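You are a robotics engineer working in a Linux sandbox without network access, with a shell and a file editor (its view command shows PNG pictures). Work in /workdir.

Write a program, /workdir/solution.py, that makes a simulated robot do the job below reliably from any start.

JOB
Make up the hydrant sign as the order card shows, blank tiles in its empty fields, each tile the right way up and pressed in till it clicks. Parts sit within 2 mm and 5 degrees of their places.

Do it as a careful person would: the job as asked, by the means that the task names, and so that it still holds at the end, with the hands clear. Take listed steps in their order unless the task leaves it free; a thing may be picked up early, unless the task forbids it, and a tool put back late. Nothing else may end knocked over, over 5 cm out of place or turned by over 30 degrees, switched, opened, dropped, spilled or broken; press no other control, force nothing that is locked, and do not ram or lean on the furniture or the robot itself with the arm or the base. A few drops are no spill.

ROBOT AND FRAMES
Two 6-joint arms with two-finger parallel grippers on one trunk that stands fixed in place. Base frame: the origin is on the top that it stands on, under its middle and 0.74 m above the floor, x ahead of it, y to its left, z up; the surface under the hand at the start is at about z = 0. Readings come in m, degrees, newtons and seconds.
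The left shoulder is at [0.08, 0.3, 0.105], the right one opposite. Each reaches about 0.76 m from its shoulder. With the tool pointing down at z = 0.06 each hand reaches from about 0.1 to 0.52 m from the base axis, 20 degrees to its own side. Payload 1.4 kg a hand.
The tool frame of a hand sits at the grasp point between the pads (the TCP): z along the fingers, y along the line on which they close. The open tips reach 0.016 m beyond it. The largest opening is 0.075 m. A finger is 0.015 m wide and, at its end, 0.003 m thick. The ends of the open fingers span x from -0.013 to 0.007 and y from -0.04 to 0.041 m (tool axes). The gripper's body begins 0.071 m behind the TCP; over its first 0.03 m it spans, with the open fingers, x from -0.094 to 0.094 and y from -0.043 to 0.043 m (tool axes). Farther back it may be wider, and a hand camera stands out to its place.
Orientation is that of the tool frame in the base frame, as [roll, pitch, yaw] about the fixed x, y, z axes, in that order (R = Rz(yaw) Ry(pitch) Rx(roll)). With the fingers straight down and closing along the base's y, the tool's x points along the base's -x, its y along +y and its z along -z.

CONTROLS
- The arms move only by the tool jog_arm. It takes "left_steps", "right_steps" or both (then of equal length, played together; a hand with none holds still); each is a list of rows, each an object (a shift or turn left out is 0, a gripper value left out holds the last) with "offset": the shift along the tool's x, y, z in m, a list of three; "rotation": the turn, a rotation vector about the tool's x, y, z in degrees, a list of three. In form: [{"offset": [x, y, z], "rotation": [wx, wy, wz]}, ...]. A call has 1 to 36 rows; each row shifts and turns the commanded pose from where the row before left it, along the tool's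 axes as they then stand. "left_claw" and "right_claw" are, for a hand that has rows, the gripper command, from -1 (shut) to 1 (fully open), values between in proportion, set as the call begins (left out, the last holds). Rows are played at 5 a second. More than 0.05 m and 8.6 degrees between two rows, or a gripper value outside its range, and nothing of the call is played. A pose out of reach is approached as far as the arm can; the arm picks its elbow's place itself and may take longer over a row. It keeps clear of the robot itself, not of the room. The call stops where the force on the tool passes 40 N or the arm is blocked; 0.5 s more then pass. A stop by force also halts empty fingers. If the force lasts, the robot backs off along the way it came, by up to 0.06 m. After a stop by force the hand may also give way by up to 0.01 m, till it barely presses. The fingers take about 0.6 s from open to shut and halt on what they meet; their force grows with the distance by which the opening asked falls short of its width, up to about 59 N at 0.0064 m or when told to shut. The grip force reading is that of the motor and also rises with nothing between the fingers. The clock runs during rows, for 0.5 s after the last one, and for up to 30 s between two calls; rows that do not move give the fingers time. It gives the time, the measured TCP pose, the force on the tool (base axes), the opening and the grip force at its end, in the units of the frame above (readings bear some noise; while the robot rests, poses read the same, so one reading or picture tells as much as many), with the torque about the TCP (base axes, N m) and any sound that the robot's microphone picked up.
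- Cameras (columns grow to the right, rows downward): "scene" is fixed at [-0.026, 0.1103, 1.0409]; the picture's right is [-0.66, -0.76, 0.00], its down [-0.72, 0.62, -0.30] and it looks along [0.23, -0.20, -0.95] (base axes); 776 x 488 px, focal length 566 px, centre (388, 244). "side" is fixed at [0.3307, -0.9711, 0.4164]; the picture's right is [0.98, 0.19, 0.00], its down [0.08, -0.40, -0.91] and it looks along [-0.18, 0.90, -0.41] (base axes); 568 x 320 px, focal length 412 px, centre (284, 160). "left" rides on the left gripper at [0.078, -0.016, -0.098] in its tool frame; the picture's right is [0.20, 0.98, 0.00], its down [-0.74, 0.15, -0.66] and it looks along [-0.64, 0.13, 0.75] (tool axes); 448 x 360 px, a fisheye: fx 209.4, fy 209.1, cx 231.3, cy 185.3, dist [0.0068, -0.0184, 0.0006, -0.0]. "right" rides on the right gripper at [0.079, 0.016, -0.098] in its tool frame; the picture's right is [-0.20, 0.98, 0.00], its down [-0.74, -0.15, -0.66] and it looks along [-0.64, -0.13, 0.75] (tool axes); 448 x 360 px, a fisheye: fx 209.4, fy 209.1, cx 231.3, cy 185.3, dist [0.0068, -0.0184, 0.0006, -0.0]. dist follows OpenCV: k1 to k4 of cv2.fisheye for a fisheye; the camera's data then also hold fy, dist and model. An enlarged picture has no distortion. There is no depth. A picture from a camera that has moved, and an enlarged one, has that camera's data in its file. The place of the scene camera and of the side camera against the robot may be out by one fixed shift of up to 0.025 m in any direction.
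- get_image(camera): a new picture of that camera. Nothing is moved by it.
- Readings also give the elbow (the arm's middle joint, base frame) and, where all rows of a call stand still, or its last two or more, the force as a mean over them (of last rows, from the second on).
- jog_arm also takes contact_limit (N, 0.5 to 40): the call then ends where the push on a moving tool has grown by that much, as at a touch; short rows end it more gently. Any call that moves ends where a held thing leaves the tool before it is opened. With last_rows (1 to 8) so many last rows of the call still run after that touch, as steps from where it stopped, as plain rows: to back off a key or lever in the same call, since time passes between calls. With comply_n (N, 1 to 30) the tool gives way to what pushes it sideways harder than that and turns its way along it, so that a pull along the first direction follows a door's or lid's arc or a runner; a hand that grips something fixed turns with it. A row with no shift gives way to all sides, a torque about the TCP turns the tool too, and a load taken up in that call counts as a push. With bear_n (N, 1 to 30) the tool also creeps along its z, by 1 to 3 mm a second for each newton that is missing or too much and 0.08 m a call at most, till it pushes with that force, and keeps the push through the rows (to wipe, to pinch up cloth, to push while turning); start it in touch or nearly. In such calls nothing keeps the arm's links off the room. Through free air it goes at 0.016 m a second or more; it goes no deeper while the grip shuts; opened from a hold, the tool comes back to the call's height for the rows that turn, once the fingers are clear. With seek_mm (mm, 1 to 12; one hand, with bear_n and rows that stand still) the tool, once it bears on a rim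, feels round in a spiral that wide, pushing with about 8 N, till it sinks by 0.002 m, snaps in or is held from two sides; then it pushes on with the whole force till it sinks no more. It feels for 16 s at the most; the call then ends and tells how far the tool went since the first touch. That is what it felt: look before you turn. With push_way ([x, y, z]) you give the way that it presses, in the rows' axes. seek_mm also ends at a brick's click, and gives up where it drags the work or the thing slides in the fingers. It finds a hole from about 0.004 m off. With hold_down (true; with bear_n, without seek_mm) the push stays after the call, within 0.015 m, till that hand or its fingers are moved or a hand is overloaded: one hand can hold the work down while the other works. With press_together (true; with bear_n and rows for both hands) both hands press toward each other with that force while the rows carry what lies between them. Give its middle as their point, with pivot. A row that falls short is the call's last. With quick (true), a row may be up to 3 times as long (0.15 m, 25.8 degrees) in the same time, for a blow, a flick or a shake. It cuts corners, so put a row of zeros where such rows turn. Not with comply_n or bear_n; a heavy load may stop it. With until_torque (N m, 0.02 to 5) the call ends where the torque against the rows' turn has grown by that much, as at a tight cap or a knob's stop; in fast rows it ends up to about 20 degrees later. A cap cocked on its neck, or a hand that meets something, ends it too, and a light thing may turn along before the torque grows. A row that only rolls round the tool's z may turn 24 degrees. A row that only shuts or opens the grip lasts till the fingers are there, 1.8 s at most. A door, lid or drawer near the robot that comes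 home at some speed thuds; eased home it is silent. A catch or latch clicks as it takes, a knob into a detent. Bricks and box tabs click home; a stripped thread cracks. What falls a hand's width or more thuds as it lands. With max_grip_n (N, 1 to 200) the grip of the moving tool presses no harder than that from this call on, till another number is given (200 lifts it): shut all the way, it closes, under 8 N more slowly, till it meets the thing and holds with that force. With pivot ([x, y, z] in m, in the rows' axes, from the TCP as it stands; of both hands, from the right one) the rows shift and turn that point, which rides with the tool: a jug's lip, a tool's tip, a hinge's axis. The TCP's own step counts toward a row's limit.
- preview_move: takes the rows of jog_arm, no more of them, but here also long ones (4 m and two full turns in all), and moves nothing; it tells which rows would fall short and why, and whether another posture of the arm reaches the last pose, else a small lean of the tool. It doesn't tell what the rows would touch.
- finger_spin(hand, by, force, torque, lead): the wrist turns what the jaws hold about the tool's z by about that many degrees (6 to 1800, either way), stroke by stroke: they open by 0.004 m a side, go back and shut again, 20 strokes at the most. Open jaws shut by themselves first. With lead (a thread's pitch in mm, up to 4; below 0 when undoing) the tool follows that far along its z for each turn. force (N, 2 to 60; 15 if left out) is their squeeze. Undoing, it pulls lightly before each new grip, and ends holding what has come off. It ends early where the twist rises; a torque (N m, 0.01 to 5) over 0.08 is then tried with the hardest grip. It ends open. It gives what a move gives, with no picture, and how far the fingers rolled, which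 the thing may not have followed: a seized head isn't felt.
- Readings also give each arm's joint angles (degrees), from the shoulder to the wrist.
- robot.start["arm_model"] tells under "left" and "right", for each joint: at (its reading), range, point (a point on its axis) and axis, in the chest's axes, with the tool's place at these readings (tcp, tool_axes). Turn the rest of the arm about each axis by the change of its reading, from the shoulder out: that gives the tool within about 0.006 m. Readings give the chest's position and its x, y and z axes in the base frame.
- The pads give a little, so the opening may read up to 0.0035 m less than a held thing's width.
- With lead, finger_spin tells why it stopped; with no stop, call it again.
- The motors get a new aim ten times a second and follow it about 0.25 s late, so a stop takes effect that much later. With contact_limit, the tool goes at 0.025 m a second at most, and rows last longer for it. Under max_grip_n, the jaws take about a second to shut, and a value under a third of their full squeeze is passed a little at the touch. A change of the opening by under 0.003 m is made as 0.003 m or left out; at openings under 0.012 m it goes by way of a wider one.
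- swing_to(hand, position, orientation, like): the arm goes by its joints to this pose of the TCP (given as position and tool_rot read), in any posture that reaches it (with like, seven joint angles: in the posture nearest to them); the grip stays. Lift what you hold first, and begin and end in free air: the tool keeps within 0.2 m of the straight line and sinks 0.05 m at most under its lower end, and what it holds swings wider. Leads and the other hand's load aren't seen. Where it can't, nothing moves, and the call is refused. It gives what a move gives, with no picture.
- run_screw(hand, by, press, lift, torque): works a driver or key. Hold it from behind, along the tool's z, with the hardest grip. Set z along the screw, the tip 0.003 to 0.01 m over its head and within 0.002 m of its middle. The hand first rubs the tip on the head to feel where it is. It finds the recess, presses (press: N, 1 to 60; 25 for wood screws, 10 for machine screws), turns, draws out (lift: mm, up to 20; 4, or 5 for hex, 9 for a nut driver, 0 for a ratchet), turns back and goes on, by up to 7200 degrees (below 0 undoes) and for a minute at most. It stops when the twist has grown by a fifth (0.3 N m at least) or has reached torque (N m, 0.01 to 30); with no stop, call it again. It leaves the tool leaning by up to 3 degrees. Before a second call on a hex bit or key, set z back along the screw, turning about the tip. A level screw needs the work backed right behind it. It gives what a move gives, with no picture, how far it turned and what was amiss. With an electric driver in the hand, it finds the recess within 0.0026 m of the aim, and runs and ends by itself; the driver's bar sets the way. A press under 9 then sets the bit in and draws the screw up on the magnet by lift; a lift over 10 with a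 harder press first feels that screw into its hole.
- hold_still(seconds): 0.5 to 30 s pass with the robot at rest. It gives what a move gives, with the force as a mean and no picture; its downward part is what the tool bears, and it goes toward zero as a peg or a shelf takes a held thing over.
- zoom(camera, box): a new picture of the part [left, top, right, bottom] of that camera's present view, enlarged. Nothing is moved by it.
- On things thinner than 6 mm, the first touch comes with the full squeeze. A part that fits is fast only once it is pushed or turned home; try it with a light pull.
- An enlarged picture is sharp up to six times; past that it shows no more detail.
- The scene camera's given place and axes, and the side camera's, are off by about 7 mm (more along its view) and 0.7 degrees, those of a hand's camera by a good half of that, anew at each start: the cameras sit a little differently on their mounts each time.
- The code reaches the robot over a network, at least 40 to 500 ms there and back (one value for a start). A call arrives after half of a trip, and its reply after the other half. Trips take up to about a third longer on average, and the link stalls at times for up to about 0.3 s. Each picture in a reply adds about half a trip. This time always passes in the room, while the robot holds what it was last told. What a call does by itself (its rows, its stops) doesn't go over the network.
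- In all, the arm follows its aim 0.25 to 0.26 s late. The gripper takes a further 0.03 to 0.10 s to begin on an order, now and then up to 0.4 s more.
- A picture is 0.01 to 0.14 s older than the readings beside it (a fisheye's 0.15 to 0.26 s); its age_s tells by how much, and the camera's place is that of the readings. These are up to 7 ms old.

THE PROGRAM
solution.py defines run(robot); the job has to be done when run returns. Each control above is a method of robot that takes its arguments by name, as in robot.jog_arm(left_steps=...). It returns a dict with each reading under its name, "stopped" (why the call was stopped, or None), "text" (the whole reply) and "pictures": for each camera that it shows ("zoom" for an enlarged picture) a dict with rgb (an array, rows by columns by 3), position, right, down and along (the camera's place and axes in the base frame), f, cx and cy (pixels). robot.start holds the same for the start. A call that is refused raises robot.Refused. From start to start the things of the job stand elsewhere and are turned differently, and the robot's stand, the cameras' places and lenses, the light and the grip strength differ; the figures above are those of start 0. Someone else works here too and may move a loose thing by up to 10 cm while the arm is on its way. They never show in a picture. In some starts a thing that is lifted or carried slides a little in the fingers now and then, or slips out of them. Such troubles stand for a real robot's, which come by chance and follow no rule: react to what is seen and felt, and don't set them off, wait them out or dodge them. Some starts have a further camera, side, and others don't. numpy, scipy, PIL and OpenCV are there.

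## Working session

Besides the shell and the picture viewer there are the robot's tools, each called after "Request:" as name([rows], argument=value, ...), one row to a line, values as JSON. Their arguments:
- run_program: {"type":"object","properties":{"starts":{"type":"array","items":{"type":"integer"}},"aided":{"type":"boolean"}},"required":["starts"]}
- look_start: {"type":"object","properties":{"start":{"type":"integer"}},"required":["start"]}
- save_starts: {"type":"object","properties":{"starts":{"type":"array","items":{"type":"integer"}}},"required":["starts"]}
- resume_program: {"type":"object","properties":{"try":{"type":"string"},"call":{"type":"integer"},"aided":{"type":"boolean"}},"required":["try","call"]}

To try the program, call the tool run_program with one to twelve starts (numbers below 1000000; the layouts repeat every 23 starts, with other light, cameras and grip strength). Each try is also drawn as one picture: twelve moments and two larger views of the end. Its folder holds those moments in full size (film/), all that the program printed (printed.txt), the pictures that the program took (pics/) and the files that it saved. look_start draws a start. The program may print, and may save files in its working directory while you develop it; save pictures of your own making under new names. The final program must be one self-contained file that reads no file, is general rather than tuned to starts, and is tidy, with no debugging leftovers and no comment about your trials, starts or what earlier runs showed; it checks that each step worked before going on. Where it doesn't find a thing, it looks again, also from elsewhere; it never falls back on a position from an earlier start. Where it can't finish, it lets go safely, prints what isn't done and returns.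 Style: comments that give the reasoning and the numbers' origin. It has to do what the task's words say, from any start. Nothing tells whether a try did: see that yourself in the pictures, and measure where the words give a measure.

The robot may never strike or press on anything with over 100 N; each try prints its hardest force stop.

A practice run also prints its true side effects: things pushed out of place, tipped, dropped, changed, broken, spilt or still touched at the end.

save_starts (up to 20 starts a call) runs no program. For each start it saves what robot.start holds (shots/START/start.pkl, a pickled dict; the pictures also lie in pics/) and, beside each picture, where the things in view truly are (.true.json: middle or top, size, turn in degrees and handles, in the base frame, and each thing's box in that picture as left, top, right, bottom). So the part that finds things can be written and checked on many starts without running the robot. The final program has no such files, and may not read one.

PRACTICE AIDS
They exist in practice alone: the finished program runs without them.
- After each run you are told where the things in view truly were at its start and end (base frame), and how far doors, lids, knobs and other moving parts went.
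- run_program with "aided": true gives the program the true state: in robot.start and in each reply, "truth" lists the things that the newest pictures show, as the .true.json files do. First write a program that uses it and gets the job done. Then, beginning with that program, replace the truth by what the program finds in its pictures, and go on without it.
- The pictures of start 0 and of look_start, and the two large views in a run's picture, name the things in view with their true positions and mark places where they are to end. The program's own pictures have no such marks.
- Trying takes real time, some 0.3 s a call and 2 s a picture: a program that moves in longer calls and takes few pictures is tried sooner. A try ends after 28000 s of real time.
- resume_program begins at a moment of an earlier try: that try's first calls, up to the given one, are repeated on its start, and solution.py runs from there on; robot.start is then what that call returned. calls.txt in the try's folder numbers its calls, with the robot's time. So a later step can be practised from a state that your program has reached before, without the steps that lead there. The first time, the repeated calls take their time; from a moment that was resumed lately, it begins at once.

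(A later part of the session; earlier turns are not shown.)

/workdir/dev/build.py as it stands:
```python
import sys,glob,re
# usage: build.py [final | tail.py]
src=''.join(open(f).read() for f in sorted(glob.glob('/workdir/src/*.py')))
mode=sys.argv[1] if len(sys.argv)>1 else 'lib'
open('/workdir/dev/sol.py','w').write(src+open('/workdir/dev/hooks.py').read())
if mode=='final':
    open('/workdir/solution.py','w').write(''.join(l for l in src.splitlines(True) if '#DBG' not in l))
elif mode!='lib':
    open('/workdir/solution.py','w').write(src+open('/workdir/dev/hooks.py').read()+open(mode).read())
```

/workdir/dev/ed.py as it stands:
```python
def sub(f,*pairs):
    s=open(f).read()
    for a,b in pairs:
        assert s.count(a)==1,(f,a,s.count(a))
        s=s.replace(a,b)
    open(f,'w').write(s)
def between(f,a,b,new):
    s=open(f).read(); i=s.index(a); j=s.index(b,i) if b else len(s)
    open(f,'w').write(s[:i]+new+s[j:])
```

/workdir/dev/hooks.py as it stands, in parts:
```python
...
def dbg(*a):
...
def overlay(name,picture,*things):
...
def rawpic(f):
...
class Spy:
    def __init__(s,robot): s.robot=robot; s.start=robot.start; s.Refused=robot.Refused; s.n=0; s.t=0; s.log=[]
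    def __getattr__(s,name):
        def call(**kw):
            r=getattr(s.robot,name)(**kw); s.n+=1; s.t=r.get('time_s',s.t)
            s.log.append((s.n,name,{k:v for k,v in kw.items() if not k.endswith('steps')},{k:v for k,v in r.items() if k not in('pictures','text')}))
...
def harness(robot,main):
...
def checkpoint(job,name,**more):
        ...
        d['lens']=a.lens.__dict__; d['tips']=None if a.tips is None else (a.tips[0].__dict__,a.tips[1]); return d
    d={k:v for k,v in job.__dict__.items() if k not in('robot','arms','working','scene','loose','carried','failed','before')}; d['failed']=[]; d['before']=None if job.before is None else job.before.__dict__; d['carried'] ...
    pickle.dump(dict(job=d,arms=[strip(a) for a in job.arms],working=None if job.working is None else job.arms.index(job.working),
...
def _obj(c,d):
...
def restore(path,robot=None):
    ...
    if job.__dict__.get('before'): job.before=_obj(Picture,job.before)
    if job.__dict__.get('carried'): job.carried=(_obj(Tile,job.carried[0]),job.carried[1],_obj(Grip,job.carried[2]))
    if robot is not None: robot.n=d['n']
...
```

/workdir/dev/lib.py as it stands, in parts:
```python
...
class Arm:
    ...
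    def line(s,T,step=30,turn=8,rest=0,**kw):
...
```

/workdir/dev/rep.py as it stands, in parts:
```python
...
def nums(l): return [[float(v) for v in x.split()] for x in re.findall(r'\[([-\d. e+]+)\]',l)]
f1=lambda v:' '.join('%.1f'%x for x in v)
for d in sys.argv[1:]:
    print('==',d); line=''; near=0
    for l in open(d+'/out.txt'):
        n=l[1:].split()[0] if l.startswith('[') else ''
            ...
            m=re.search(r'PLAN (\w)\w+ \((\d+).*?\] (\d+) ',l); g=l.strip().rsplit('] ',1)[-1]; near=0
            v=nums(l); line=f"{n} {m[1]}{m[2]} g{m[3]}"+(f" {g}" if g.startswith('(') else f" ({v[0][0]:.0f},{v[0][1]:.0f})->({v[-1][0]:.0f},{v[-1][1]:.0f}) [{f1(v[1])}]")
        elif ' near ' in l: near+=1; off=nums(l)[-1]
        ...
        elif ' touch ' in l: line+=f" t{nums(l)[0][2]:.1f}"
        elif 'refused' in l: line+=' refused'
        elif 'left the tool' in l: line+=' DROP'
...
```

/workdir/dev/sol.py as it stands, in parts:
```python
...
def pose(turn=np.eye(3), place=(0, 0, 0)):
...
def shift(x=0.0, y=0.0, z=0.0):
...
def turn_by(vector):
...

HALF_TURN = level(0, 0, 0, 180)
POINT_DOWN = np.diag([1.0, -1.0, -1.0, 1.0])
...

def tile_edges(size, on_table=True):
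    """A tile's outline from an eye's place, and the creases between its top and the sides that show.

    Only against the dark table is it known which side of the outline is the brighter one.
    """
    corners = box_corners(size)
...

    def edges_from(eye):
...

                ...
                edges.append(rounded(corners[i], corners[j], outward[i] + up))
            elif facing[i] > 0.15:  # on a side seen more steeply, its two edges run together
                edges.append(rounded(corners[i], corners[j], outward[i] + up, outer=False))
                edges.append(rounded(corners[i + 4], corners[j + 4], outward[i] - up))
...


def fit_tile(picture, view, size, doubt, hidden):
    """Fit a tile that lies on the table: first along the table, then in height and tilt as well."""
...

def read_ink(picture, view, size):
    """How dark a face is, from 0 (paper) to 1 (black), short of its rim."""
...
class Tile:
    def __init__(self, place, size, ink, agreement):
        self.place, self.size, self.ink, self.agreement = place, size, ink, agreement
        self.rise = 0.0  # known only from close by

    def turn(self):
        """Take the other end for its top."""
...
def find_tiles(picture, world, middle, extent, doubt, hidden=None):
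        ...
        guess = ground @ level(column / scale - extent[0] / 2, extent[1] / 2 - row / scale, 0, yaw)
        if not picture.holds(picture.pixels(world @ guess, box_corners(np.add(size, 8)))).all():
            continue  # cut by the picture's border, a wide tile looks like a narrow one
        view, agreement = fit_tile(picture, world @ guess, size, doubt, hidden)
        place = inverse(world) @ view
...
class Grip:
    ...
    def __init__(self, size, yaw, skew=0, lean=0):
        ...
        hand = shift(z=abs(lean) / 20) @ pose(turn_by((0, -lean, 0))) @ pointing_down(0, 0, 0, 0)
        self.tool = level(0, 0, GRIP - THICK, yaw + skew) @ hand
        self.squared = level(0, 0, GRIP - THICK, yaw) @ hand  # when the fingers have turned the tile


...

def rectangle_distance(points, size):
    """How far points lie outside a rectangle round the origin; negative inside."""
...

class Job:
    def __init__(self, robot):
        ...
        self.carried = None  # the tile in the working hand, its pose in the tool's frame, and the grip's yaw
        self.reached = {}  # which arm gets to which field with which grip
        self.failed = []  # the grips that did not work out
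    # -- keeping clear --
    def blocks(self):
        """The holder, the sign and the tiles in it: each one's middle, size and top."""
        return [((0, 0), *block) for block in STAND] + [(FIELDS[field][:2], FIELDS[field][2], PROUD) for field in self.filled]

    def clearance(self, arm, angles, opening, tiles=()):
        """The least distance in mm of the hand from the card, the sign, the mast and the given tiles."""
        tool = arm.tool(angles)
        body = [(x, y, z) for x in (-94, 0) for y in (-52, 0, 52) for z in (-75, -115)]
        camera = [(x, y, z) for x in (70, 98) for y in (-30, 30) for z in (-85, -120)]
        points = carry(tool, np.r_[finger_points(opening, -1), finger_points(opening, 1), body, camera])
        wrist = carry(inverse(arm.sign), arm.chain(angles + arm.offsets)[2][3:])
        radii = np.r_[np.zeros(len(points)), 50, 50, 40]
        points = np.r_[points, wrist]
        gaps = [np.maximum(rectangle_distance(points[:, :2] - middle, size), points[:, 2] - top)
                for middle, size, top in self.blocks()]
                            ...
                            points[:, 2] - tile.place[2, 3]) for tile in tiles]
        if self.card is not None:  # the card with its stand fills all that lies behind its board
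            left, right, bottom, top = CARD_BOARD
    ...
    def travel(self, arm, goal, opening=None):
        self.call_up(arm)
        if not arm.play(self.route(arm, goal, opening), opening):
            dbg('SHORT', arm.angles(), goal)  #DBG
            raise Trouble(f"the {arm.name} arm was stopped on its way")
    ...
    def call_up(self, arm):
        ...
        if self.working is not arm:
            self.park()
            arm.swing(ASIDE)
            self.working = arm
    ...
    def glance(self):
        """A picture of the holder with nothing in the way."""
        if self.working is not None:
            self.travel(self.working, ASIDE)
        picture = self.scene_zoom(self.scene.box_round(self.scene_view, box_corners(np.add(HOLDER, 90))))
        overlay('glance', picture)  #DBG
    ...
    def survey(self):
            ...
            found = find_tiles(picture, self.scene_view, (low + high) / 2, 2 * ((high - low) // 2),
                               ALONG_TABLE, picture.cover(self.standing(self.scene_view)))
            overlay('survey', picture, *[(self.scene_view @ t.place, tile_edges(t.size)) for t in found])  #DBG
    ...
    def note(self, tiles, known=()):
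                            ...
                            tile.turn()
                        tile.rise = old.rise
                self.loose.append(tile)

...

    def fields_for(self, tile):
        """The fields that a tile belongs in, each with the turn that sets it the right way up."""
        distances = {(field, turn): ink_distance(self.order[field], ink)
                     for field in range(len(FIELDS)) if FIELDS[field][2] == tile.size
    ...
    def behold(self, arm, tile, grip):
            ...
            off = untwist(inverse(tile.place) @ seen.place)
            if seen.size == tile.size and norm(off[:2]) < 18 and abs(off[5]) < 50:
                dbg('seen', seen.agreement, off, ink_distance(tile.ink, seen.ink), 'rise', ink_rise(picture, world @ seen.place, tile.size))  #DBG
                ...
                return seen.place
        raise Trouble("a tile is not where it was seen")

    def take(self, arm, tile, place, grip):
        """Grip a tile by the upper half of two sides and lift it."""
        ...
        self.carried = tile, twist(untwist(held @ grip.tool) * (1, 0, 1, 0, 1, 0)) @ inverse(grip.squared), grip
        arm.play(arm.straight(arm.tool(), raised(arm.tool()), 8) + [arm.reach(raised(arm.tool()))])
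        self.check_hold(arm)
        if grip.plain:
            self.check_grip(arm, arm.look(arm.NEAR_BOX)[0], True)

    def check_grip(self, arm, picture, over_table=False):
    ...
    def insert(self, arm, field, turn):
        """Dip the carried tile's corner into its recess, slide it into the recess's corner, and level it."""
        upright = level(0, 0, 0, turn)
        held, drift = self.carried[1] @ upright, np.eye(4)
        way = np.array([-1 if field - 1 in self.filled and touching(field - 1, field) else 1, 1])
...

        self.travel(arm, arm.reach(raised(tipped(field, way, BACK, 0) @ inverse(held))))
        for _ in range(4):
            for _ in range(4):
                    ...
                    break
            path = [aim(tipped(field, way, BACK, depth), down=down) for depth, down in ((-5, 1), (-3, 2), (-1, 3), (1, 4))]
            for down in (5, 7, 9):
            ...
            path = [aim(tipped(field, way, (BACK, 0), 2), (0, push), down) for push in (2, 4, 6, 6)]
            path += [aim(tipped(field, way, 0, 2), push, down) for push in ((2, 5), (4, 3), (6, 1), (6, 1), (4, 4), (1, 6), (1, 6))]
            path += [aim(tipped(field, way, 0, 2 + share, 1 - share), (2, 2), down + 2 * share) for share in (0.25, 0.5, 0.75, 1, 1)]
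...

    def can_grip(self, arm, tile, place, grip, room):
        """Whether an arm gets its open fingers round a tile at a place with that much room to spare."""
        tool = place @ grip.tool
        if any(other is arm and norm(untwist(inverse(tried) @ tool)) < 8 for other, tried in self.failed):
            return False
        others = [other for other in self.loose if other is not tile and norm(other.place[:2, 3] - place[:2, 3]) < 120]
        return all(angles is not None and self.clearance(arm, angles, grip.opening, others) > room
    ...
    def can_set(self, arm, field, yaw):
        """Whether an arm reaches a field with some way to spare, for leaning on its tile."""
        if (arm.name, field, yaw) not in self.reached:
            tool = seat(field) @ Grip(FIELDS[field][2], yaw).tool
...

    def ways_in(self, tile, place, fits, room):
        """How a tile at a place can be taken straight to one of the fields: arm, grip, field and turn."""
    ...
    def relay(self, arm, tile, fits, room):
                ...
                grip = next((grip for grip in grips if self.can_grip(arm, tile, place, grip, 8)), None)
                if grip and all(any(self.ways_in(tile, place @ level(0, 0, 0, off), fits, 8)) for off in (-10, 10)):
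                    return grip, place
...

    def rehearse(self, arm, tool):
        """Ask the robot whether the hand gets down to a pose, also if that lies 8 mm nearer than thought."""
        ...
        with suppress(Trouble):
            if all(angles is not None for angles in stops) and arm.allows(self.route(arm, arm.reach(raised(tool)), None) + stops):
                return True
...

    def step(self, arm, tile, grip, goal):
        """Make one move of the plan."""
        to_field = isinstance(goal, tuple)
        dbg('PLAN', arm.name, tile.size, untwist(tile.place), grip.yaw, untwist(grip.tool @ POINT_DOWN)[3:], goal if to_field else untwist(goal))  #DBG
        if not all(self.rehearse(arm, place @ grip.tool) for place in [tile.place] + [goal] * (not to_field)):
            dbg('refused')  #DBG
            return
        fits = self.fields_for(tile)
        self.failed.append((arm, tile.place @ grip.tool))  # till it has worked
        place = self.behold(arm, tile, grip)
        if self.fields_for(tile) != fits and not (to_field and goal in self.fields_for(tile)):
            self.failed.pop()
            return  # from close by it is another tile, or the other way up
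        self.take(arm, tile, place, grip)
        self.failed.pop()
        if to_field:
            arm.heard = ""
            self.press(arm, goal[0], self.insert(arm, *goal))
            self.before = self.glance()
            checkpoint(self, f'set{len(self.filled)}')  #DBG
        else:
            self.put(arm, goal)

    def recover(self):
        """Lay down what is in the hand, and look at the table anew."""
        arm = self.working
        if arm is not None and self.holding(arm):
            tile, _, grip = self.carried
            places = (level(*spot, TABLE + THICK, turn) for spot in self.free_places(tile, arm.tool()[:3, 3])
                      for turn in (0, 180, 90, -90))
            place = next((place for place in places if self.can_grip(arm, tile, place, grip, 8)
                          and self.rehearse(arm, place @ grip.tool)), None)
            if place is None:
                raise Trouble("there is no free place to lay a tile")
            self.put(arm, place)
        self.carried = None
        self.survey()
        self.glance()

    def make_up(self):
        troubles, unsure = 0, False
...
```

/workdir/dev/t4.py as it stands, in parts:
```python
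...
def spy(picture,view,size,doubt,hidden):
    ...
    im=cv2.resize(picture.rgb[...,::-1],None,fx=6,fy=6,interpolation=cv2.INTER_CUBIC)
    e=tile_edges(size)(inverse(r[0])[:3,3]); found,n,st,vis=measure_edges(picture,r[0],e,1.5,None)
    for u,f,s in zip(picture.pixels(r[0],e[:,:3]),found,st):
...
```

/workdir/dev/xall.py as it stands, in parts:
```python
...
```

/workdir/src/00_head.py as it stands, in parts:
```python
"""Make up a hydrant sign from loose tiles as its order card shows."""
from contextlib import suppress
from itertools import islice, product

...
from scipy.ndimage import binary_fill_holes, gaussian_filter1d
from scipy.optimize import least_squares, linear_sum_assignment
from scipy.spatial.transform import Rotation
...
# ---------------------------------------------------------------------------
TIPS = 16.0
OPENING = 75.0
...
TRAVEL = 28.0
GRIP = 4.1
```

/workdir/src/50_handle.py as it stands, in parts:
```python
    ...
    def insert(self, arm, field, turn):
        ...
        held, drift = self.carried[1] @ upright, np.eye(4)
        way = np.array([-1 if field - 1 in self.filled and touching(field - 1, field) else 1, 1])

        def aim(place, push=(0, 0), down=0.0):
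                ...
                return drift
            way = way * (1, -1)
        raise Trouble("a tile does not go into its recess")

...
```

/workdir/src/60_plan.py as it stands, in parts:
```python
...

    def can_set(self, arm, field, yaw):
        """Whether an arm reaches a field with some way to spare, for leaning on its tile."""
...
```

View /workdir/view/a.png

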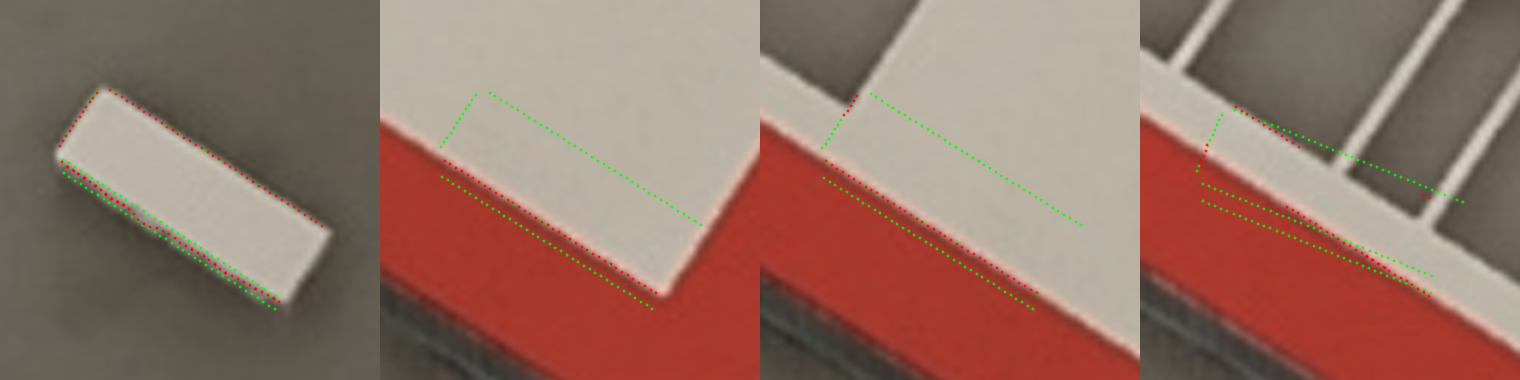

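```bash
cd /workdir && python3 - <<'E'
import sys; sys.path.insert(0,'dev')
from ed import *
sub('src/00_head.py',('GRIP = 4.1','GRIP = 4.4'),('least_squares, linear_sum_assignment','least_squares, linear_sum_assignment, linprog'),
 ('TIPS = 16.0','FOOT_PLATE = (72.0, 200.0), 20.0\nTIPS = 16.0'))
sub('src/20_vision.py',
 ('def tile_edges(size, on_table=True):','def tile_edges(size, on_table=True, blur=0.0):'),
 ('''    Only against the dark table is it known which side of the outline is the brighter one.
''','''    Only against the dark table is it known which side of the outline is the brighter one. A side that
    shows narrower than `blur` mm makes one edge, not two.
'''),
 ('''            elif facing[i] > 0.15:  # on a side seen more steeply, its two edges run together
''','''            elif facing[i] * THICK < blur:
                edges.append(rounded(*(corners[[i, j]] - up * THICK / 2), outward[i]))
            elif facing[i] > 0.15:  # in between, neither the one edge nor the two are exact
'''))
between('src/20_vision.py','def fit_tile(','def read_ink(','''def fit_tile(picture, guess, size, doubt, hidden, on_table=True):
    """Fit a lying tile: first along the table, then in height and tilt as well.

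    An edge can latch on to its neighbour, so a poor fit is tried again from a little aside.
    """
    pixel = norm(guess[:3, 3]) / picture.focal[0]
    edges, fits = tile_edges(size, on_table, 3.5 * pixel), []
    farther = guess[:3, 3] @ guess[:3, :3] / norm(guess[:3, 3]) * 1.5 * doubt[2]
    for aside in ((0, 0, 0), farther, -farther, (1.5, 0, 0), (-1.5, 0, 0), (0, 1.5, 0), (0, -1.5, 0)):
        view = guess @ shift(*aside)
        for reaches, freedom in (((3.0, 2.0, 1.0), ALONG_TABLE), ((1.0, 0.6, 0.4), doubt)):
            view, agreement = fit_edges(picture, view, edges, np.maximum(np.divide(reaches, pixel), 1.5), freedom, hidden)
        fits.append((view, agreement))
        if not 0.25 < agreement < 0.85 and len(fits) == 1 or agreement > 0.85:
            break
    return max(fits, key=lambda fit: fit[1])


''')
sub('src/20_vision.py',('''        self.rise = 0.0  # known only from close by
''','''        self.rise = 0.0  # known only from close by
        self.doubts = 0  # how often a hand has looked for it in vain
'''))
open('src/20_vision.py','a').write('''

def resting(x, y, yaw, size, heights):
    """The pose of a tile that lies on uneven ground: its middle is as low as that allows."""
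    under = np.array(list(product(*(np.linspace(1.5 - side / 2, side / 2 - 1.5, int(side)) for side in size), [0])))
    ground = heights(carry(level(x, y, 0, yaw), under))
    *slopes, height = linprog((0, 0, 1), -(under + (0, 0, 1)), -ground, bounds=[(-0.8, 0.8)] * 2 + [(None, None)]).x
    tilt = turn_by(np.degrees(np.arctan((slopes[1], -slopes[0], 0))))
    return level(x, y, height + THICK / tilt[2, 2], yaw) @ pose(tilt)


def find_stray(before, picture, world, size, heights):
    """A tile that has come to lie on the holder since an earlier picture, and how much of its outline is new."""
    scale, extent, ground = 1.5, np.add(HOLDER, 80), shift(z=THICK)
    old, new = (cv2.GaussianBlur(np.log(shot.flatten(world @ ground, extent, scale)[0] + 20), (0, 0), 1.0)
                for shot in (before, picture))
    slopes = [np.dstack(np.gradient(image))[..., ::-1] * (scale, -scale) for image in (new, new - old)]
    corners, scores = box_corners(size)[:4], []
    for yaw in range(0, 180, 4):
        turn, score = level(0, 0, 0, yaw), 0
        ends = (carry(turn, corners)[:, :2] * (scale, -scale) + 50).round().astype(int).tolist()
        for axis in (0, 1):
            kernel = np.zeros((101, 101), np.float32)
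            for side in (1 - axis, 3 - axis):
                cv2.line(kernel, ends[side], ends[(side + 1) % 4], 1)
            # White on white, an outline steps by some 3 % a mm; more than that is no further proof.
            fresh = np.clip(np.minimum(*(np.abs(slope @ turn[:2, axis]) for slope in slopes)) / 0.03 - 0.2, 0, 1)
            score = score + cv2.filter2D(fresh.astype(np.float32), -1, kernel / kernel.sum() / 2, borderType=cv2.BORDER_CONSTANT)
        scores.append(score)
    margin = round(25 * scale)  # farther out, a tile lies on the table
    scores = np.array(scores)[:, margin:-margin, margin:-margin]
    step, row, column = np.unravel_index(scores.argmax(), scores.shape)
    place = ground @ level((column + margin + 0.5) / scale - extent[0] / 2, extent[1] / 2 - (row + margin + 0.5) / scale, 0, 4 * step)
    eye = inverse(world)[:3, 3]
    for last in (False, False, True):
        # Its height follows from what lies under it, and its place from where that height meets the ray.
        height = resting(*place[:2, 3], yaw_of(place), size, heights)[2, 3]
        x, y, _ = eye + (place[:3, 3] - eye) * (height - eye[2]) / (place[2, 3] - eye[2])
        place = resting(x, y, yaw_of(place), size, heights)
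        if not last:
            place = inverse(world) @ fit_tile(picture, world @ place, size, ALONG_TABLE, None, False)[0]
    return Tile(place, size, read_ink(picture, world @ place, size), float(scores.max()))
''')

sub('src/40_job.py',
 ('''        self.tool = level(0, 0, GRIP - THICK, yaw + skew) @ hand
        self.squared = level(0, 0, GRIP - THICK, yaw) @ hand  # when the fingers have turned the tile
''','''        # Only a tile that goes into its recess needs the fingertips at an exact height over its foot.
        height, self.leeway = (GRIP, 1.2) if self.plain else (2.8, 2.0)
        self.tool = level(0, 0, height - THICK, yaw + skew) @ hand
        self.squared = level(0, 0, height - THICK, yaw) @ hand  # when the fingers have turned the tile
'''),
 ('''        self.reached = {}''','''        self.last = None  # the tile that was last taken up and has not been set
        self.reached = {}'''))
between('src/40_job.py','    def blocks(self):','    def clearance(','''    def blocks(self):
        """The holder, the sign and the tiles in it, each as the pose of its top and its size."""
        return [(shift(z=top), size) for size, top in STAND] + [(seat(field), FIELDS[field][2]) for field in self.filled]

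    def heights(self, points):
        """How high the table, the holder or the sign is under some points."""
        heights = np.full(len(points), TABLE)
        hollows = [(shift(x, y, -RECESS), np.add(size, PLAY)) for field, (x, y, size) in enumerate(FIELDS) if field not in self.filled]
        for top, size in self.blocks() + hollows:
            heights[rectangle_distance(points - top[:3, 3], size) < 0] = top[2, 3]
        return heights

''')
between('src/40_job.py','        gaps = [np.maximum(rectangle_distance(points[:, :2] - middle','        if self.card is not None:  # the card with','''        plates = [(self.base @ shift(*other.points[0, :2], FOOT_PLATE[1]), FOOT_PLATE[0]) for other in self.arms]
        gaps = []
        for top, size in self.blocks() + plates + [(tile.place, tile.size) for tile in tiles]:
            local = carry(inverse(top), points)
            gaps.append(np.maximum(rectangle_distance(local, size), local[:, 2]))
        posts = [(self.base[:2, 3], 35)] + [(other.foot()[:2], 70) for other in self.arms if other is not arm]
        gaps += [np.linalg.norm(points[:, :2] - middle, axis=1) - radius for middle, radius in posts]
''')
sub('src/40_job.py',
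 ('''        if self.working is not None:
            self.travel(self.working, ASIDE)
        picture = self.scene_zoom''','''        self.park()
        picture = self.scene_zoom'''),
 ('picture.cover(self.standing(self.scene_view)))','picture.cover(self.standing(self.scene_view) + self.links(self.scene_view)))'),
 ('''                        tile.rise = old.rise
''','''                        tile.rise, tile.doubts = old.rise, old.doubts
'''),
 ('''    def fields_for(self, tile):
        """The fields that a tile belongs in, each with the turn that sets it the right way up."""
''','''    def links(self, world):
        """The upper arms and forearms as bodies in a picture: they are white as well."""
        cube = np.array(list(product((-36, 36), repeat=3)))
        joints = [(world @ inverse(arm.sign), arm.chain(arm.aim + arm.offsets)[2]) for arm in self.arms]
        return [(view, np.r_[points[k] + cube, points[k + 1] + cube]) for view, points in joints for k in (1, 2)]

    def fields_for(self, tile):
        """The fields that a tile belongs in, each with the turn that sets it the right way up."""
        if tile.doubts >= 2:
            return []
'''))

sub('src/50_handle.py',('norm(off[:2]) < 18 and','norm(off[:2]) < 24 and'),
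 ('''        raise Trouble("a tile is not where it was seen")''','''        tile.doubts += 1
        raise Trouble("a tile is not where it was seen")'''))
between('src/50_handle.py','    def take(self','        arm.play(arm.straight(arm.tool(), raised(arm.tool()), 8)','''    def settle(self, arm, tile, place, grip):
        """Lower the open fingers beside a tile on the table. Returns its pose in the tool's frame."""
        bias = 0.0
        for _ in range(10):
            arm.creep(arm.reach(shift(z=bias) @ place @ grip.tool))
            picture, _, world = arm.look(arm.NEAR_BOX)
            view, agreement = fit_tile(picture, world @ place, tile.size, ON_TABLE, picture.cover(arm.fingers(), 4))
            overlay('near', picture, (view, tile_edges(tile.size)))  #DBG
            if agreement < 0.45:
                raise Trouble("a tile has gone from under the hand")
            place, held = inverse(world) @ view, arm.mount @ view
            off = untwist(inverse(grip.tool @ held))
            dbg('near', bias, agreement, 'place', untwist(place), 'off', off)  #DBG
            if np.abs(off[:2]).max() < 2.5 and abs(off[2]) < grip.leeway and np.abs(off[3:5]).max() < 2:
                return held
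            # Small moves stick and jump, so each try is a new descent.
            bias = np.clip(bias - 0.3 * off[2], -2, 2)
            arm.play([arm.reach(shift(z=18) @ place @ grip.tool)] * 2)
        raise Trouble("the fingers do not settle beside a tile")

    def take(self, arm, tile, held, grip):
        """Grip the tile between the fingers and lift it."""
        arm.wait(4, 0)
        self.loose = [other for other in self.loose if other is not tile]
        # The fingers square the tile up between them; along them it stays as it lay.
        self.carried = tile, twist(untwist(held @ grip.tool) * (1, 0, 1, 0, 1, 0)) @ inverse(grip.squared), grip
        self.last = tile
''')
sub('src/50_handle.py',('''        self.check_hold(arm)
        if grip.plain:
            self.check_grip(arm, arm.look(arm.NEAR_BOX)[0], True)
''','''        self.check_hold(arm)
'''),
 ('''        self.travel(arm, arm.reach(raised(tipped(field, way, BACK, 0) @ inverse(held))))
        for _ in range(4):''','''        self.travel(arm, arm.reach(raised(tipped(field, way, BACK, 0) @ inverse(held))))
        for down in (5, 5, 7, 7):'''),
 ('''        upright = level(0, 0, 0, turn)
        held, drift = self.carried[1] @ upright, np.eye(4)''','''        upright = level(0, 0, 0, turn)
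        held, drift = self.check_grip(arm, arm.look(arm.NEAR_BOX)[0], True) @ upright, np.eye(4)'''))
between('src/50_handle.py','            path = [aim(tipped(field, way, BACK, depth), down=down) for','            path += [aim(tipped(field, way, 0, 2), push, down)','''            path = [aim(tipped(field, way, BACK, min(depth, 2)), down=min(down, (depth + 7) / 2)) for depth in range(-5, 10, 2)]
            path += [aim(tipped(field, way, (BACK, 0), 2), (0, push), down) for push in (2, 4, 6, 6)]
''')

sub('src/60_plan.py',
 ('''        if any(other is arm and norm(untwist(inverse(tried) @ tool)) < 8 for other, tried in self.failed):
            return False
''','''        if self.has_failed(arm, tool):
            return False
'''),
 ('''    def can_grip(''','''    def has_failed(self, arm, tool):
        return any(other is arm and norm(tried[:3, 3] - tool[:3, 3]) < 8 and norm(turn_of(inverse(tried) @ tool)) < 6
                   for other, tried in self.failed)

    def can_grip('''),
 ('for off in (-10, 10)):','for off in (0, -10, 10)):'),
 ('''    def rehearse(self, arm, tool):''','''    def rehearse(self, arm, place, grip):'''),
 ('''        self.call_up(arm)
        stops = [arm.solve(stop, margin=0) for stop in (arm.outward(raised(tool), -8)''','''        self.call_up(arm)
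        tool = place @ grip.tool
        stops = [arm.solve(stop, margin=0) for stop in (arm.outward(raised(tool), -8)'''),
 ('arm.reach(raised(tool)), None) + stops','arm.reach(raised(tool)), grip.opening) + stops'))
between('src/60_plan.py','        if (arm.name, field, yaw) not in self.reached:','    def ways_in(','''        tool = Grip(FIELDS[field][2], yaw).tool
        if (arm.name, field, yaw) not in self.reached:
            tools = [tipped(field, np.array(way), 0, 0) @ tool for way in product((-1, 1), repeat=2)]
            self.reached[arm.name, field, yaw] = len(arm.sightings) >= 3 and all(
                arm.solve(arm.outward(stop, 8), 4) is not None for stop in tools + [raised(stop) for stop in tools])
        return self.reached[arm.name, field, yaw] and not self.has_failed(arm, seat(field) @ tool)

''')
between('src/60_plan.py','    def step(self',None,'''    def step(self, arm, tile, grip, goal):
        """Make one move of the plan. Returns whether the hand got as far as the tile."""
        to_field = isinstance(goal, tuple)
        dbg('PLAN', arm.name, tile.size, untwist(tile.place), grip.yaw, untwist(grip.tool @ POINT_DOWN)[3:], goal if to_field else untwist(goal))  #DBG
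        if not all(self.rehearse(arm, place, grip) for place in [tile.place] + [goal] * (not to_field)):
            dbg('refused')  #DBG
            return False
        fits = self.fields_for(tile)
        with self.trying(arm, tile.place @ grip.tool):
            place = self.behold(arm, tile, grip)
            if self.fields_for(tile) != fits and not (to_field and goal in self.fields_for(tile)):
                return True  # from close by it is another tile, or the other way up
            self.take(arm, tile, self.settle(arm, tile, place, grip), grip)
        if not to_field:
            self.put(arm, goal)
            return True
        field, turn = goal
        arm.heard = ""
        with self.trying(arm, seat(field) @ level(0, 0, 0, turn) @ grip.tool):
            self.press(arm, field, self.insert(arm, field, turn))
        self.last, self.before = None, self.glance()
        checkpoint(self, f'set{len(self.filled)}')  #DBG
        return True

    @contextmanager
    def trying(self, arm, tool):
        """If this goes wrong, other ways are tried before this one again."""
        self.failed.append((arm, tool))
        yield
        self.failed.pop()

    # -- when something has gone wrong --
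    def lay_down(self):
        """Lay whatever is in the hand on the nearest free place."""
        arm = self.working
        if arm is not None and self.holding(arm):
            tile, _, grip = self.carried
            places = (level(*spot, TABLE + THICK, turn) for spot in self.free_places(tile, arm.tool()[:3, 3])
                      for turn in (0, 180, 90, -90))
            place = next((place for place in places if self.can_grip(arm, tile, place, grip, 8) and self.rehearse(arm, place, grip)), None)
            if place is None:
                raise Trouble("there is no free place to lay a tile")
            self.put(arm, place)
        self.carried = None

    def fetch(self, stray):
        """Take a tile off the holder. White on white the hand's camera is no help, but here the arms are best known."""
        grips = grips_for(stray.size)
        for room, grip, arm in product((3, 1, -1, -4), grips, sorted(self.arms, key=lambda arm: norm(arm.foot() - stray.place[:3, 3]))):
            if self.can_grip(arm, stray, stray.place, grip, room) and self.rehearse(arm, stray.place, grip):
                break
        else:
            self.failed.clear()
            raise Trouble("a tile lies on the holder where no hand gets at it")
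        tool = stray.place @ grip.tool
        dbg('FETCH', arm.name, room, grip.yaw, untwist(grip.tool @ POINT_DOWN)[3:])  #DBG
        with self.trying(arm, tool):
            self.travel(arm, arm.reach(raised(tool, TRAVEL + 8)), grip.opening)
            arm.creep(arm.reach(tool))
            dbg('down', untwist(inverse(tool) @ arm.tool()))  #DBG
            self.take(arm, stray, inverse(grip.tool), grip)
        self.lay_down()

    def recover(self):
        """Lay down what is in the hand, look at the table anew, and clear the holder of a fallen tile."""
        self.lay_down()
        self.survey()
        if self.last is not None:
            picture = self.glance()
            stray = find_stray(self.before, picture, self.scene_view, self.last.size, self.heights)
            dbg('STRAY', stray.agreement, untwist(stray.place), self.missing()); overlay('stray', picture, (self.scene_view @ stray.place, tile_edges(stray.size)))  #DBG
            on_table = carry(stray.place, box_corners(stray.size))[:, 2].max() < TABLE + THICK + 1
            if stray.agreement > (0.4 if self.missing() else 0.6) and not on_table:
                self.loose = [tile for tile in self.loose if norm(tile.place[:2, 3] - stray.place[:2, 3]) > 15]
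                self.fetch(stray)
                self.survey()

    def make_up(self):
        """Fill the fields. Three moves a tile, and a mishap with every other one, are more than a good run needs."""
        moves, troubles, unsure = 0, 0, False
        while len(self.filled) < len(FIELDS):
            try:
                if unsure:
                    self.recover()
                    unsure = False
                move = self.plan()
                if move is None:
                    self.search()
                    self.failed.clear()
                    move = self.plan()
                if move is None:
                    troubles += 2
                    raise Trouble("no tile for an open field is in reach")
                moves += 1 if self.step(*move) else 0.05
            except Trouble as trouble:
                dbg('TROUBLE', trouble); checkpoint(self, 'trouble')  #DBG
                troubles, unsure = troubles + 1, True
                if troubles > 14:
                    raise
            if moves > 3 * len(FIELDS):
                raise Trouble("the tiles are moved about without getting any further")

    def finish(self):
        """Leave the hands empty and clear of the work, and tell what is not as the card shows."""
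        for chore in (self.lay_down, self.park):
            try:
                chore()
            except Trouble as trouble:
                print(f"Not done: {trouble}.")
        wrong = set(range(len(FIELDS))) - self.filled
        if self.before is not None:
            picture = self.scene_zoom(self.scene.box_round(self.scene_view, box_corners(SIGN)))
            for field in self.filled:
                ink = read_ink(picture, self.scene_view @ seat(field), FIELDS[field][2])
                dbg('final', field, ink_distance(self.order[field], ink))  #DBG
                if ink_distance(self.order[field], ink) > 2 * SAME_INK:
                    wrong.add(field)
        if wrong:
            print(f"Not done: fields {sorted(field + 1 for field in wrong)}, counted in reading order, are not as the card shows.")
        else:
            print("Done: every tile has snapped in, and the sign reads as the card does.")


def run(robot):
    job = Job(robot)
    try:
        job.prepare()
        checkpoint(job, 'prep'); dbg('loose', len(job.loose), job.missing())  #DBG
        job.make_up()
    except Trouble as trouble:
        print(f"Stopped: {trouble}.")
    job.finish()
    dbg('FILLED', len(job.filled))  #DBG
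''')
sub('src/00_head.py',('import suppress','import contextmanager, suppress'))
open('dev/xall.py','w').write("main=run\ndef run(robot): harness(robot,main)\n")
sub('dev/hooks.py',("            r=getattr(s.robot,name)(**kw); s.n+=1;","            if _time.time()-s.t0>2100: raise RuntimeError('watchdog')\n            r=getattr(s.robot,name)(**kw); s.n+=1;"),
 ("s.n=0; s.t=0;","s.n=0; s.t=0; s.t0=_time.time();"),
 ("'carried','failed','before')}; d['failed']=[];","'carried','failed','before','last')}; d['failed']=[]; d['last']=None if job.last is None else job.last.__dict__;"),
 ("    if job.__dict__.get('carried')","    job.last=_obj(Tile,job.last) if job.__dict__.get('last') else None\n    for t in job.loose: t.__dict__.setdefault('doubts',0)\n    if job.__dict__.get('carried')"))
sub('dev/rep.py',("        elif 'refused' in l: line+=' refused'","        elif 'refused' in l: line=''; ref+=1\n        elif 'STRAY' in l: line+=' S'+l.split()[3]+' ('+f1(nums(l)[0])+')'\n        elif 'FETCH' in l: line+=' FETCH'"),
 ("line=''; near=0\n    for","line=''; near=0; ref=0\n    for"),("v=nums(l); line=f\"{n} {m[1]}","v=nums(l); line=f\"{n} R{ref} {m[1]}"))
E
python3 dev/build.py dev/xall.py; cat > dev/t5.py <<'E'
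from sol import *
import glob,time
from mont import mont
d='runs/019_start1'; job,_=restore(glob.glob(d+'/c*prep.pkl')[0])
P={n:rawpic(f'{d}/r{n:04d}_survey.pkl')[0] for n in (72,116,239,301,438,538)}
ims=[]
for a,b,filled in ((72,116,[]),(116,239,[4,7]),(239,301,[4,7]),(239,239,[]),(72,239,[4,7])):
    job.filled=set(filled); t=time.time(); s=find_stray(P[a],P[b],job.scene_view,WIDE,job.heights); print(a,b,s.agreement,untwist(s.place),time.time()-t)
E
python3 dev/t5.py; python3 dev/t4.py | cut -c1-150
```

```text
72 116 0.9331845045089722 [-46.39  56.41   7.7   -0.    -7.83  -0.04] 1.0041754245758057
116 239 0.7520128488540649 [66.32 56.55 14.    0.    0.   90.47] 0.9569940567016602
239 301 0.9895220994949341 [-48.86  55.31   6.1    0.     0.    -0.09] 0.8991622924804688
239 239 0.0 [-163.94  124.4    -7.3     0.      0.      0.  ] 0.8304712772369385
72 239 0.8864175081253052 [-44.45  56.43   7.86   0.07  -8.57   0.96] 0.9833929538726807
(12.0, 38.0) [  61.82 -169.78   -7.3    -0.     -0.     90.  ] [  62.58 -169.34   -7.3     0.     -0.     89.91] 1.0
(12.0, 38.0) [ 87.82 -75.78  -7.3   -0.    -0.    90.  ] [ 87.27 -73.3   -7.3   -0.    -0.    89.97] 0.5
(12.0, 38.0) [ 63.82 -75.78  -7.3   -0.    -0.    90.  ] [ 65.23 -73.31  -7.3    0.    -0.    90.05] 0.45
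(12.0, 38.0) [  5.82 -75.78  -7.3   -0.    -0.    96.  ] [  6.66 -75.68  -7.3    0.    -0.    99.58] 0.24
(12.0, 38.0) [ 45.82 -75.78  -7.3   -0.    -0.    96.  ] [ 46.04 -75.45  -7.3    0.    -0.   100.04] 0.2
(12.0, 38.0) [ 23.82 -75.78  -7.3   -0.     0.    84.  ] [ 23.16 -73.3   -7.3   -0.    -0.    90.05] 0.45
(25.0, 38.0) [-187.94  -73.63   -7.3    -0.      0.     18.  ] [-188.73  -74.15   -7.3     0.     -0.     17.81] 0.8015873015873016
(12.0, 38.0) [-261.94  -87.63   -7.3     0.      0.      0.  ] [-262.33  -86.69   -7.3     0.     -0.      3.38] 0.5871559633027523
(25.0, 38.0) [-185.94   -9.63   -7.3    -0.      0.     18.  ] [-186.49   -8.24   -7.3    -0.     -0.     17.71] 0.5185185185185185
```

```bash
cd /workdir && sed -i 's/ims\[:4\]/ims[-3:]/; s/e=tile_edges(size)(/e=tile_edges(size,True,3.5*norm(view[:3,3])\/picture.focal[0])(/' dev/t4.py && python3 dev/t4.py >/dev/null
```

```text
(no output)
```

View /workdir/view/a.png

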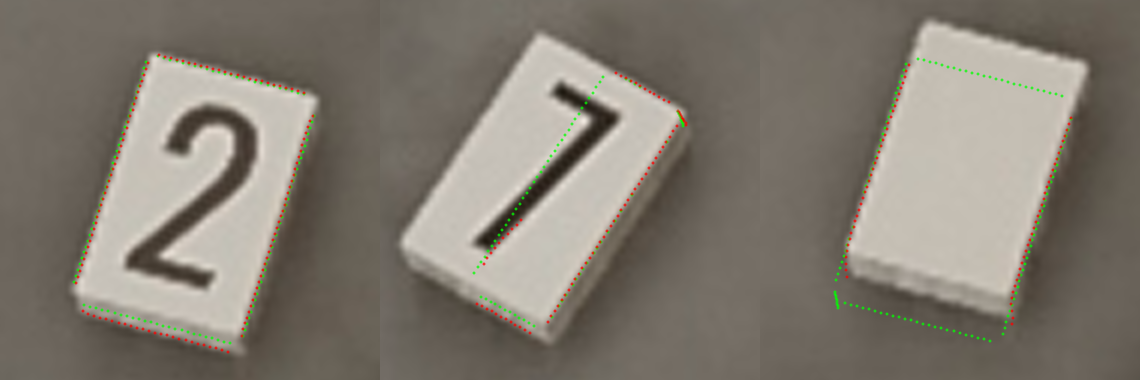

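```bash
cd /workdir && python3 - <<'E'
import sys; sys.path.insert(0,'dev')
from ed import *
sub('src/20_vision.py',('''        if not picture.holds(picture.pixels(world @ guess, box_corners(np.add(size, 8)))).all():
            continue  # cut by the picture's border, a wide tile looks like a narrow one
''','''        corners = carry(guess, box_corners(np.add(size, 8)))
        if not picture.holds(picture.pixels(world, corners)).all() or rectangle_distance(corners - ground[:3, 3], extent).max() > 0:
            continue  # cut by a border, a wide tile looks like a narrow one
'''))
s=open('src/40_job.py').read(); i=s.index('def rectangle_distance'); j=s.index('class Job'); f=s[i:j]
open('src/40_job.py','w').write(s[:i]+s[j:])
sub('src/10_geom.py',('HALF_TURN =',f+'HALF_TURN ='))
E
python3 dev/build.py dev/xall.py; python3 dev/dry.py runs/020_start{0,13,1}/c*prep.pkl; python3 - <<'E'
import sys; sys.path.insert(0,'/workdir/dev')
from sol import *
import glob
for s in (0,13,1):
    job,_=restore(glob.glob(f'/workdir/runs/020_start{s}/c*prep.pkl')[0]); arm=job.arms[1]
    t=min(job.loose,key=lambda t:norm(t.place[:2,3]-arm.foot()[:2]))
    az=np.degrees(np.arctan2(*(t.place[:2,3]-arm.foot()[:2])[::-1])); out=[]
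    for g in grips_for(t.size):
        T=t.place@g.tool; spin=(yaw_of(T)-az)%360-180; q=arm.solve(T,3)
        if -70<spin<-10 and q is not None and T[2,0]>0.1: out.append((round(spin),round(tilt_of(T@POINT_DOWN)),round(job.clearance(arm,q,g.opening))))
    print(s,round(norm(t.place[:2,3]-arm.foot()[:2])),out)
E
```

```text
r2 r4 r3 r1 r7 r8 r[-199,-13>-201,-14 g0] r6 r[101,-200>-11,-162 g90] r11 r10 r9 r[-248,73>-202,6 g180] r12 l[-431,32>-220,-16 g180] l[-342,-32>-273,-139 g0] r15 r5 r[-180,83>-202,6 g180] r16 r[-282,-68>-255,-98 g270] r14 l[-329,51>-220,-16 g180] r13 NONE[0] switches 5 cpu 7.0
(25.0, 38.0) [282.07 -90.8   -7.3   -0.    -0.   147.88] [(0, 0), (0, 180)] [('left', 737, 0), ('right', 199, 53)]
[]
l[-368,-61>-236,-131 g180] r3 r7 r8 r2 r4 r11 r10 r[-242,-62>-234,-71 g0] r9 r[-298,-27>-234,-51 g0] r12 r[-175,3>-192,8 g270] r6 r5 r[365,-187>345,-126 g90] r15 r[-202,76>-192,8 g0] r16 l[-273,92>-192,8 g180] r14 l[-331,70>-192,8 g180] r13 NONE[0, 1] switches 6 cpu 8.1
(25.0, 38.0) [-301.22  -86.99   -7.3     0.      0.      1.98] [(1, 0), (5, 0)] [('left', 205, 57), ('right', 515, 7)]
(25.0, 38.0) [252.02 -87.27  -7.3   -0.    -0.   172.34] [(0, 0), (0, 180)] [('left', 691, 0), ('right', 198, 55)]
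(25.0, 38.0) [289.45  84.64  -7.3   -0.     0.    33.31] [] [('left', 785, 0), ('right', 372, 37)]
[]
r11 r1 r4 r7 r10 r8 r0 r9 r6 r15 r14 r16 r[196,86>198,88 g180] r2 r3 r[-245,163>-222,86 g180] r12 r[-348,-45>-322,-54 g180] r5 l[-337,106>-262,46 g180] r13 switches 3 cpu 5.0
0 98 [(-62, 15, 11), (-62, 25, -7), (-49, 15, 11), (-49, 25, -4), (-39, 15, 11), (-39, 25, -2), (-30, 15, 11), (-30, 25, -7)]
13 94 [(-57, 15, 11), (-57, 25, 2), (-42, 15, 11), (-42, 25, -7), (-29, 15, 11), (-29, 25, -5), (-19, 15, 11), (-19, 25, 4), (-10, 15, 11), (-10, 25, -1)]
1 97 [(-28, 15, 11), (-28, 25, -7)]
```

```bash
cd /workdir && python3 - <<'E'
import sys; sys.path.insert(0,'/workdir/dev')
from sol import *
import glob
for s,ai,field,yaw in ((0,1,0,0),(0,0,0,180),(13,1,0,0),(13,0,5,180)):
    job,_=restore(glob.glob(f'/workdir/runs/020_start{s}/c*prep.pkl')[0]); arm=job.arms[ai]; arm.limits=arm.limits+(-20,20)
    tool=Grip(FIELDS[field][2],yaw).tool
    print(s,arm.name,field,yaw,arm.offsets,len(arm.sightings))
    for way in product((-1,1),repeat=2):
        T=tipped(field,np.array(way),0,0)@tool
        print('  ',way,arm.solve(arm.outward(T,8),0),arm.solve(arm.outward(raised(T),8),0))
E
```

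```text
0 right 0 0 [ 0.   -0.13  0.15 -0.46 -0.31 -0.9 ] 6
   (-1, -1) [ 46.97  44.5   63.76  73.58  96.18 -42.37] [ 46.97  44.26  59.27  78.3   96.18 -42.37]
   (-1, 1) [ 45.06  50.95  52.41  83.    91.55 -44.29] [ 45.06  51.36  46.76  88.23  91.55 -44.29]
   (1, -1) [ 43.97  35.76  76.72  62.08  88.95 -45.37] [ 43.97  35.16  72.77  66.63  88.95 -45.37]
   (1, 1) [ 42.03  41.47  67.19  70.9   84.34 -47.34] [ 42.03  41.2   62.75  75.61  84.34 -47.34]
0 left 0 180 [ 0.    0.55 -0.45 -8.18 -0.53  2.99] 4
   (-1, -1) [ 47.51  63.33  27.18  91.62  89.49 -46.28] None
   (-1, 1) None None
   (1, -1) None None
   (1, 1) None None
13 right 0 0 [ 0.   -0.13 -0.09 -3.01  1.11  1.6 ] 6
   (-1, -1) [ 45.59  47.01  59.57  77.95  94.78 -45.74] [ 45.59  46.99  54.72  82.82  94.78 -45.74]
   (-1, 1) [ 43.74  54.27  46.53  88.31  90.21 -47.59] [ 43.74  55.27  39.75  94.09  90.21 -47.59]
   (1, -1) [ 42.6   37.99  73.29  66.07  87.44 -48.71] [ 42.6   37.51  69.18  70.67  87.44 -48.71]
   (1, 1) [ 40.73  44.07  62.94  75.41  82.9  -50.62] [ 40.73  44.    58.17  80.25  82.9  -50.62]
13 left 5 180 [ 0.   -0.1   1.11  0.71 -0.89 -2.62] 6
   (-1, -1) [ 56.61  37.76  72.34  62.14  90.81 -31.54] [ 56.61  37.27  68.22  66.74  90.81 -31.54]
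   (-1, 1) [ 54.31  42.39  64.49  69.31  85.24 -33.75] [ 54.31  42.2   59.91  74.07  85.24 -33.75]
   (1, -1) [ 58.87  48.73  55.17  76.9   96.38 -29.16] [ 58.87  48.9   49.97  81.93  96.38 -29.16]
   (1, 1) [ 56.68  54.54  44.68  85.09  90.98 -31.47] [ 56.68  55.64  37.7   90.96  90.98 -31.47]
```

```bash
cd /workdir && python3 - <<'E'
import sys; sys.path.insert(0,'dev')
from ed import *
between('src/60_plan.py','    def can_set(','    def ways_in(','''    def corners_for(self, arm, field, yaw):
        """The corners of a recess into which an arm can slide a tile: it comes from a side with no tile."""
        tool = Grip(FIELDS[field][2], yaw).tool
        if (arm.name, field, yaw) not in self.reached:
            tools = {way: tipped(field, np.array(way), 0, 0) @ tool for way in product((1, -1), repeat=2)}
            self.reached[arm.name, field, yaw] = [way for way, tool in tools.items() if all(
                arm.solve(arm.outward(stop, 12), 4) is not None for stop in (tool, raised(tool)))]
        return [np.array(way) for way in self.reached[arm.name, field, yaw]
                if not (touching(field, field - way[0]) and field - way[0] in self.filled)]

    def can_set(self, arm, field, yaw):
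        return (len(arm.sightings) >= 3 and len(self.corners_for(arm, field, yaw)) > 0
                and not self.has_failed(arm, seat(field) @ Grip(FIELDS[field][2], yaw).tool))

''')
sub('src/50_handle.py',('''        way = np.array([-1 if field - 1 in self.filled and touching(field - 1, field) else 1, 1])
''','''        ways = self.corners_for(arm, field, (self.carried[2].yaw + turn) % 360)
'''),
('''        self.travel(arm, arm.reach(raised(tipped(field, way, BACK, 0) @ inverse(held))))
        for down in (5, 5, 7, 7):''','''        self.travel(arm, arm.reach(raised(tipped(field, ways[0], BACK, 0) @ inverse(held))))
        for way, down in zip(cycle(ways), (5, 5, 7, 7)):'''),
('''            way = way * (1, -1)
''',''))
sub('src/00_head.py',('import islice','import cycle, islice'))
E
python3 dev/build.py dev/xall.py; python3 dev/dry.py runs/020_start{0,13}/c*prep.pkl; sed -n '/def insert/,/def press/p' src/50_handle.py | head -36 | tail -30 | cut -c1-150
```

```text
r0 r2 r4 r3 r1 r15 r[-180,83>-217,-76 g0] r16 r[-282,-68>-255,-98 g270] r14 r13 r[101,-200>-11,-162 g90] r11 r10 r[-248,73>-237,-77 g180] r9 l[-329,51>-237,-77 g180] l[-431,32>-273,-139 g270] r12 r7 r8 r[-199,-13>-201,-14 g0] r6 l[-342,-32>-238,-57 g180] r5 switches 5 cpu 5.7
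l7 l[-175,3>-192,8 g90] r3 r8 r2 r1 r4 r0 r11 r6 r15 r10 r[-202,76>-192,8 g0] r16 r[-242,-62>-234,-71 g0] r9 r[-298,-27>-234,-51 g0] r12 l5 l[-273,92>-192,8 g180] r14 l[-331,70>-192,8 g180] r13 switches 6 cpu 6.7
        def aim(place, push=(0, 0), down=0.0):
            angles = arm.reach(drift @ place @ inverse(held))
            return angles + arm.leaning(angles, np.r_[way * push, -down], carry(drift @ place, (0, 0, -THICK)))

        self.travel(arm, arm.reach(raised(tipped(field, ways[0], BACK, 0) @ inverse(held))))
        for way, down in zip(cycle(ways), (5, 5, 7, 7)):
            for _ in range(4):
                self.check_hold(arm)
                arm.creep(aim(tipped(field, way, BACK, -7)))
                tool, drift, picture = self.locate(arm)
                held = self.check_grip(arm, picture) @ upright
                off = untwist(inverse(tipped(field, way, BACK, -7)) @ tool @ held)
                dbg('hover', off)  #DBG
                if np.abs(off[:2]).max() < 2:
                    break
            path = [aim(tipped(field, way, BACK, min(depth, 2)), down=min(down, (depth + 7) / 2)) for depth in range(-5, 10, 2)]
            path += [aim(tipped(field, way, (BACK, 0), 2), (0, push), down) for push in (2, 4, 6, 6)]
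            path += [aim(tipped(field, way, 0, 2), push, down) for push in ((2, 5), (4, 3), (6, 1), (6, 1), (4, 4), (1, 6), (1, 6))]
            path += [aim(tipped(field, way, 0, 2 + share, 1 - share), (2, 2), down + 2 * share) for share in (0.25, 0.5, 0.75, 1, 1)]
            # A tile that is in its recess stays there when it is pushed back.
            path += [aim(tipped(field, way, 0, 3, 0), -push, down) for push in (1, 3, 4, 4)]
            arm.play(path)
            off = untwist(inverse(seat(field)) @ self.locate(arm)[0] @ held)
            dbg('flat', field, off)  #DBG
            if np.abs(off[:2]).max() < 2.2 and off[2] < 2.8 and self.holding(arm):
                self.let_go(arm)
                return drift
        raise Trouble("a tile does not go into its recess")

    def press(self, arm, field, drift):
```

```bash
cd /workdir && python3 - <<'E'
import sys; sys.path.insert(0,'dev')
from ed import *
sub('src/50_handle.py',('''                return drift
''','''                return drift
            arm.play([arm.angles()] + [arm.reach(shift(z=12) @ arm.tool())] * 2)
'''))
E
python3 dev/build.py dev/xall.py; rm -rf runs/00* runs/01[0-6]*/pics runs/0*/pics
```

```text
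(no output)
```

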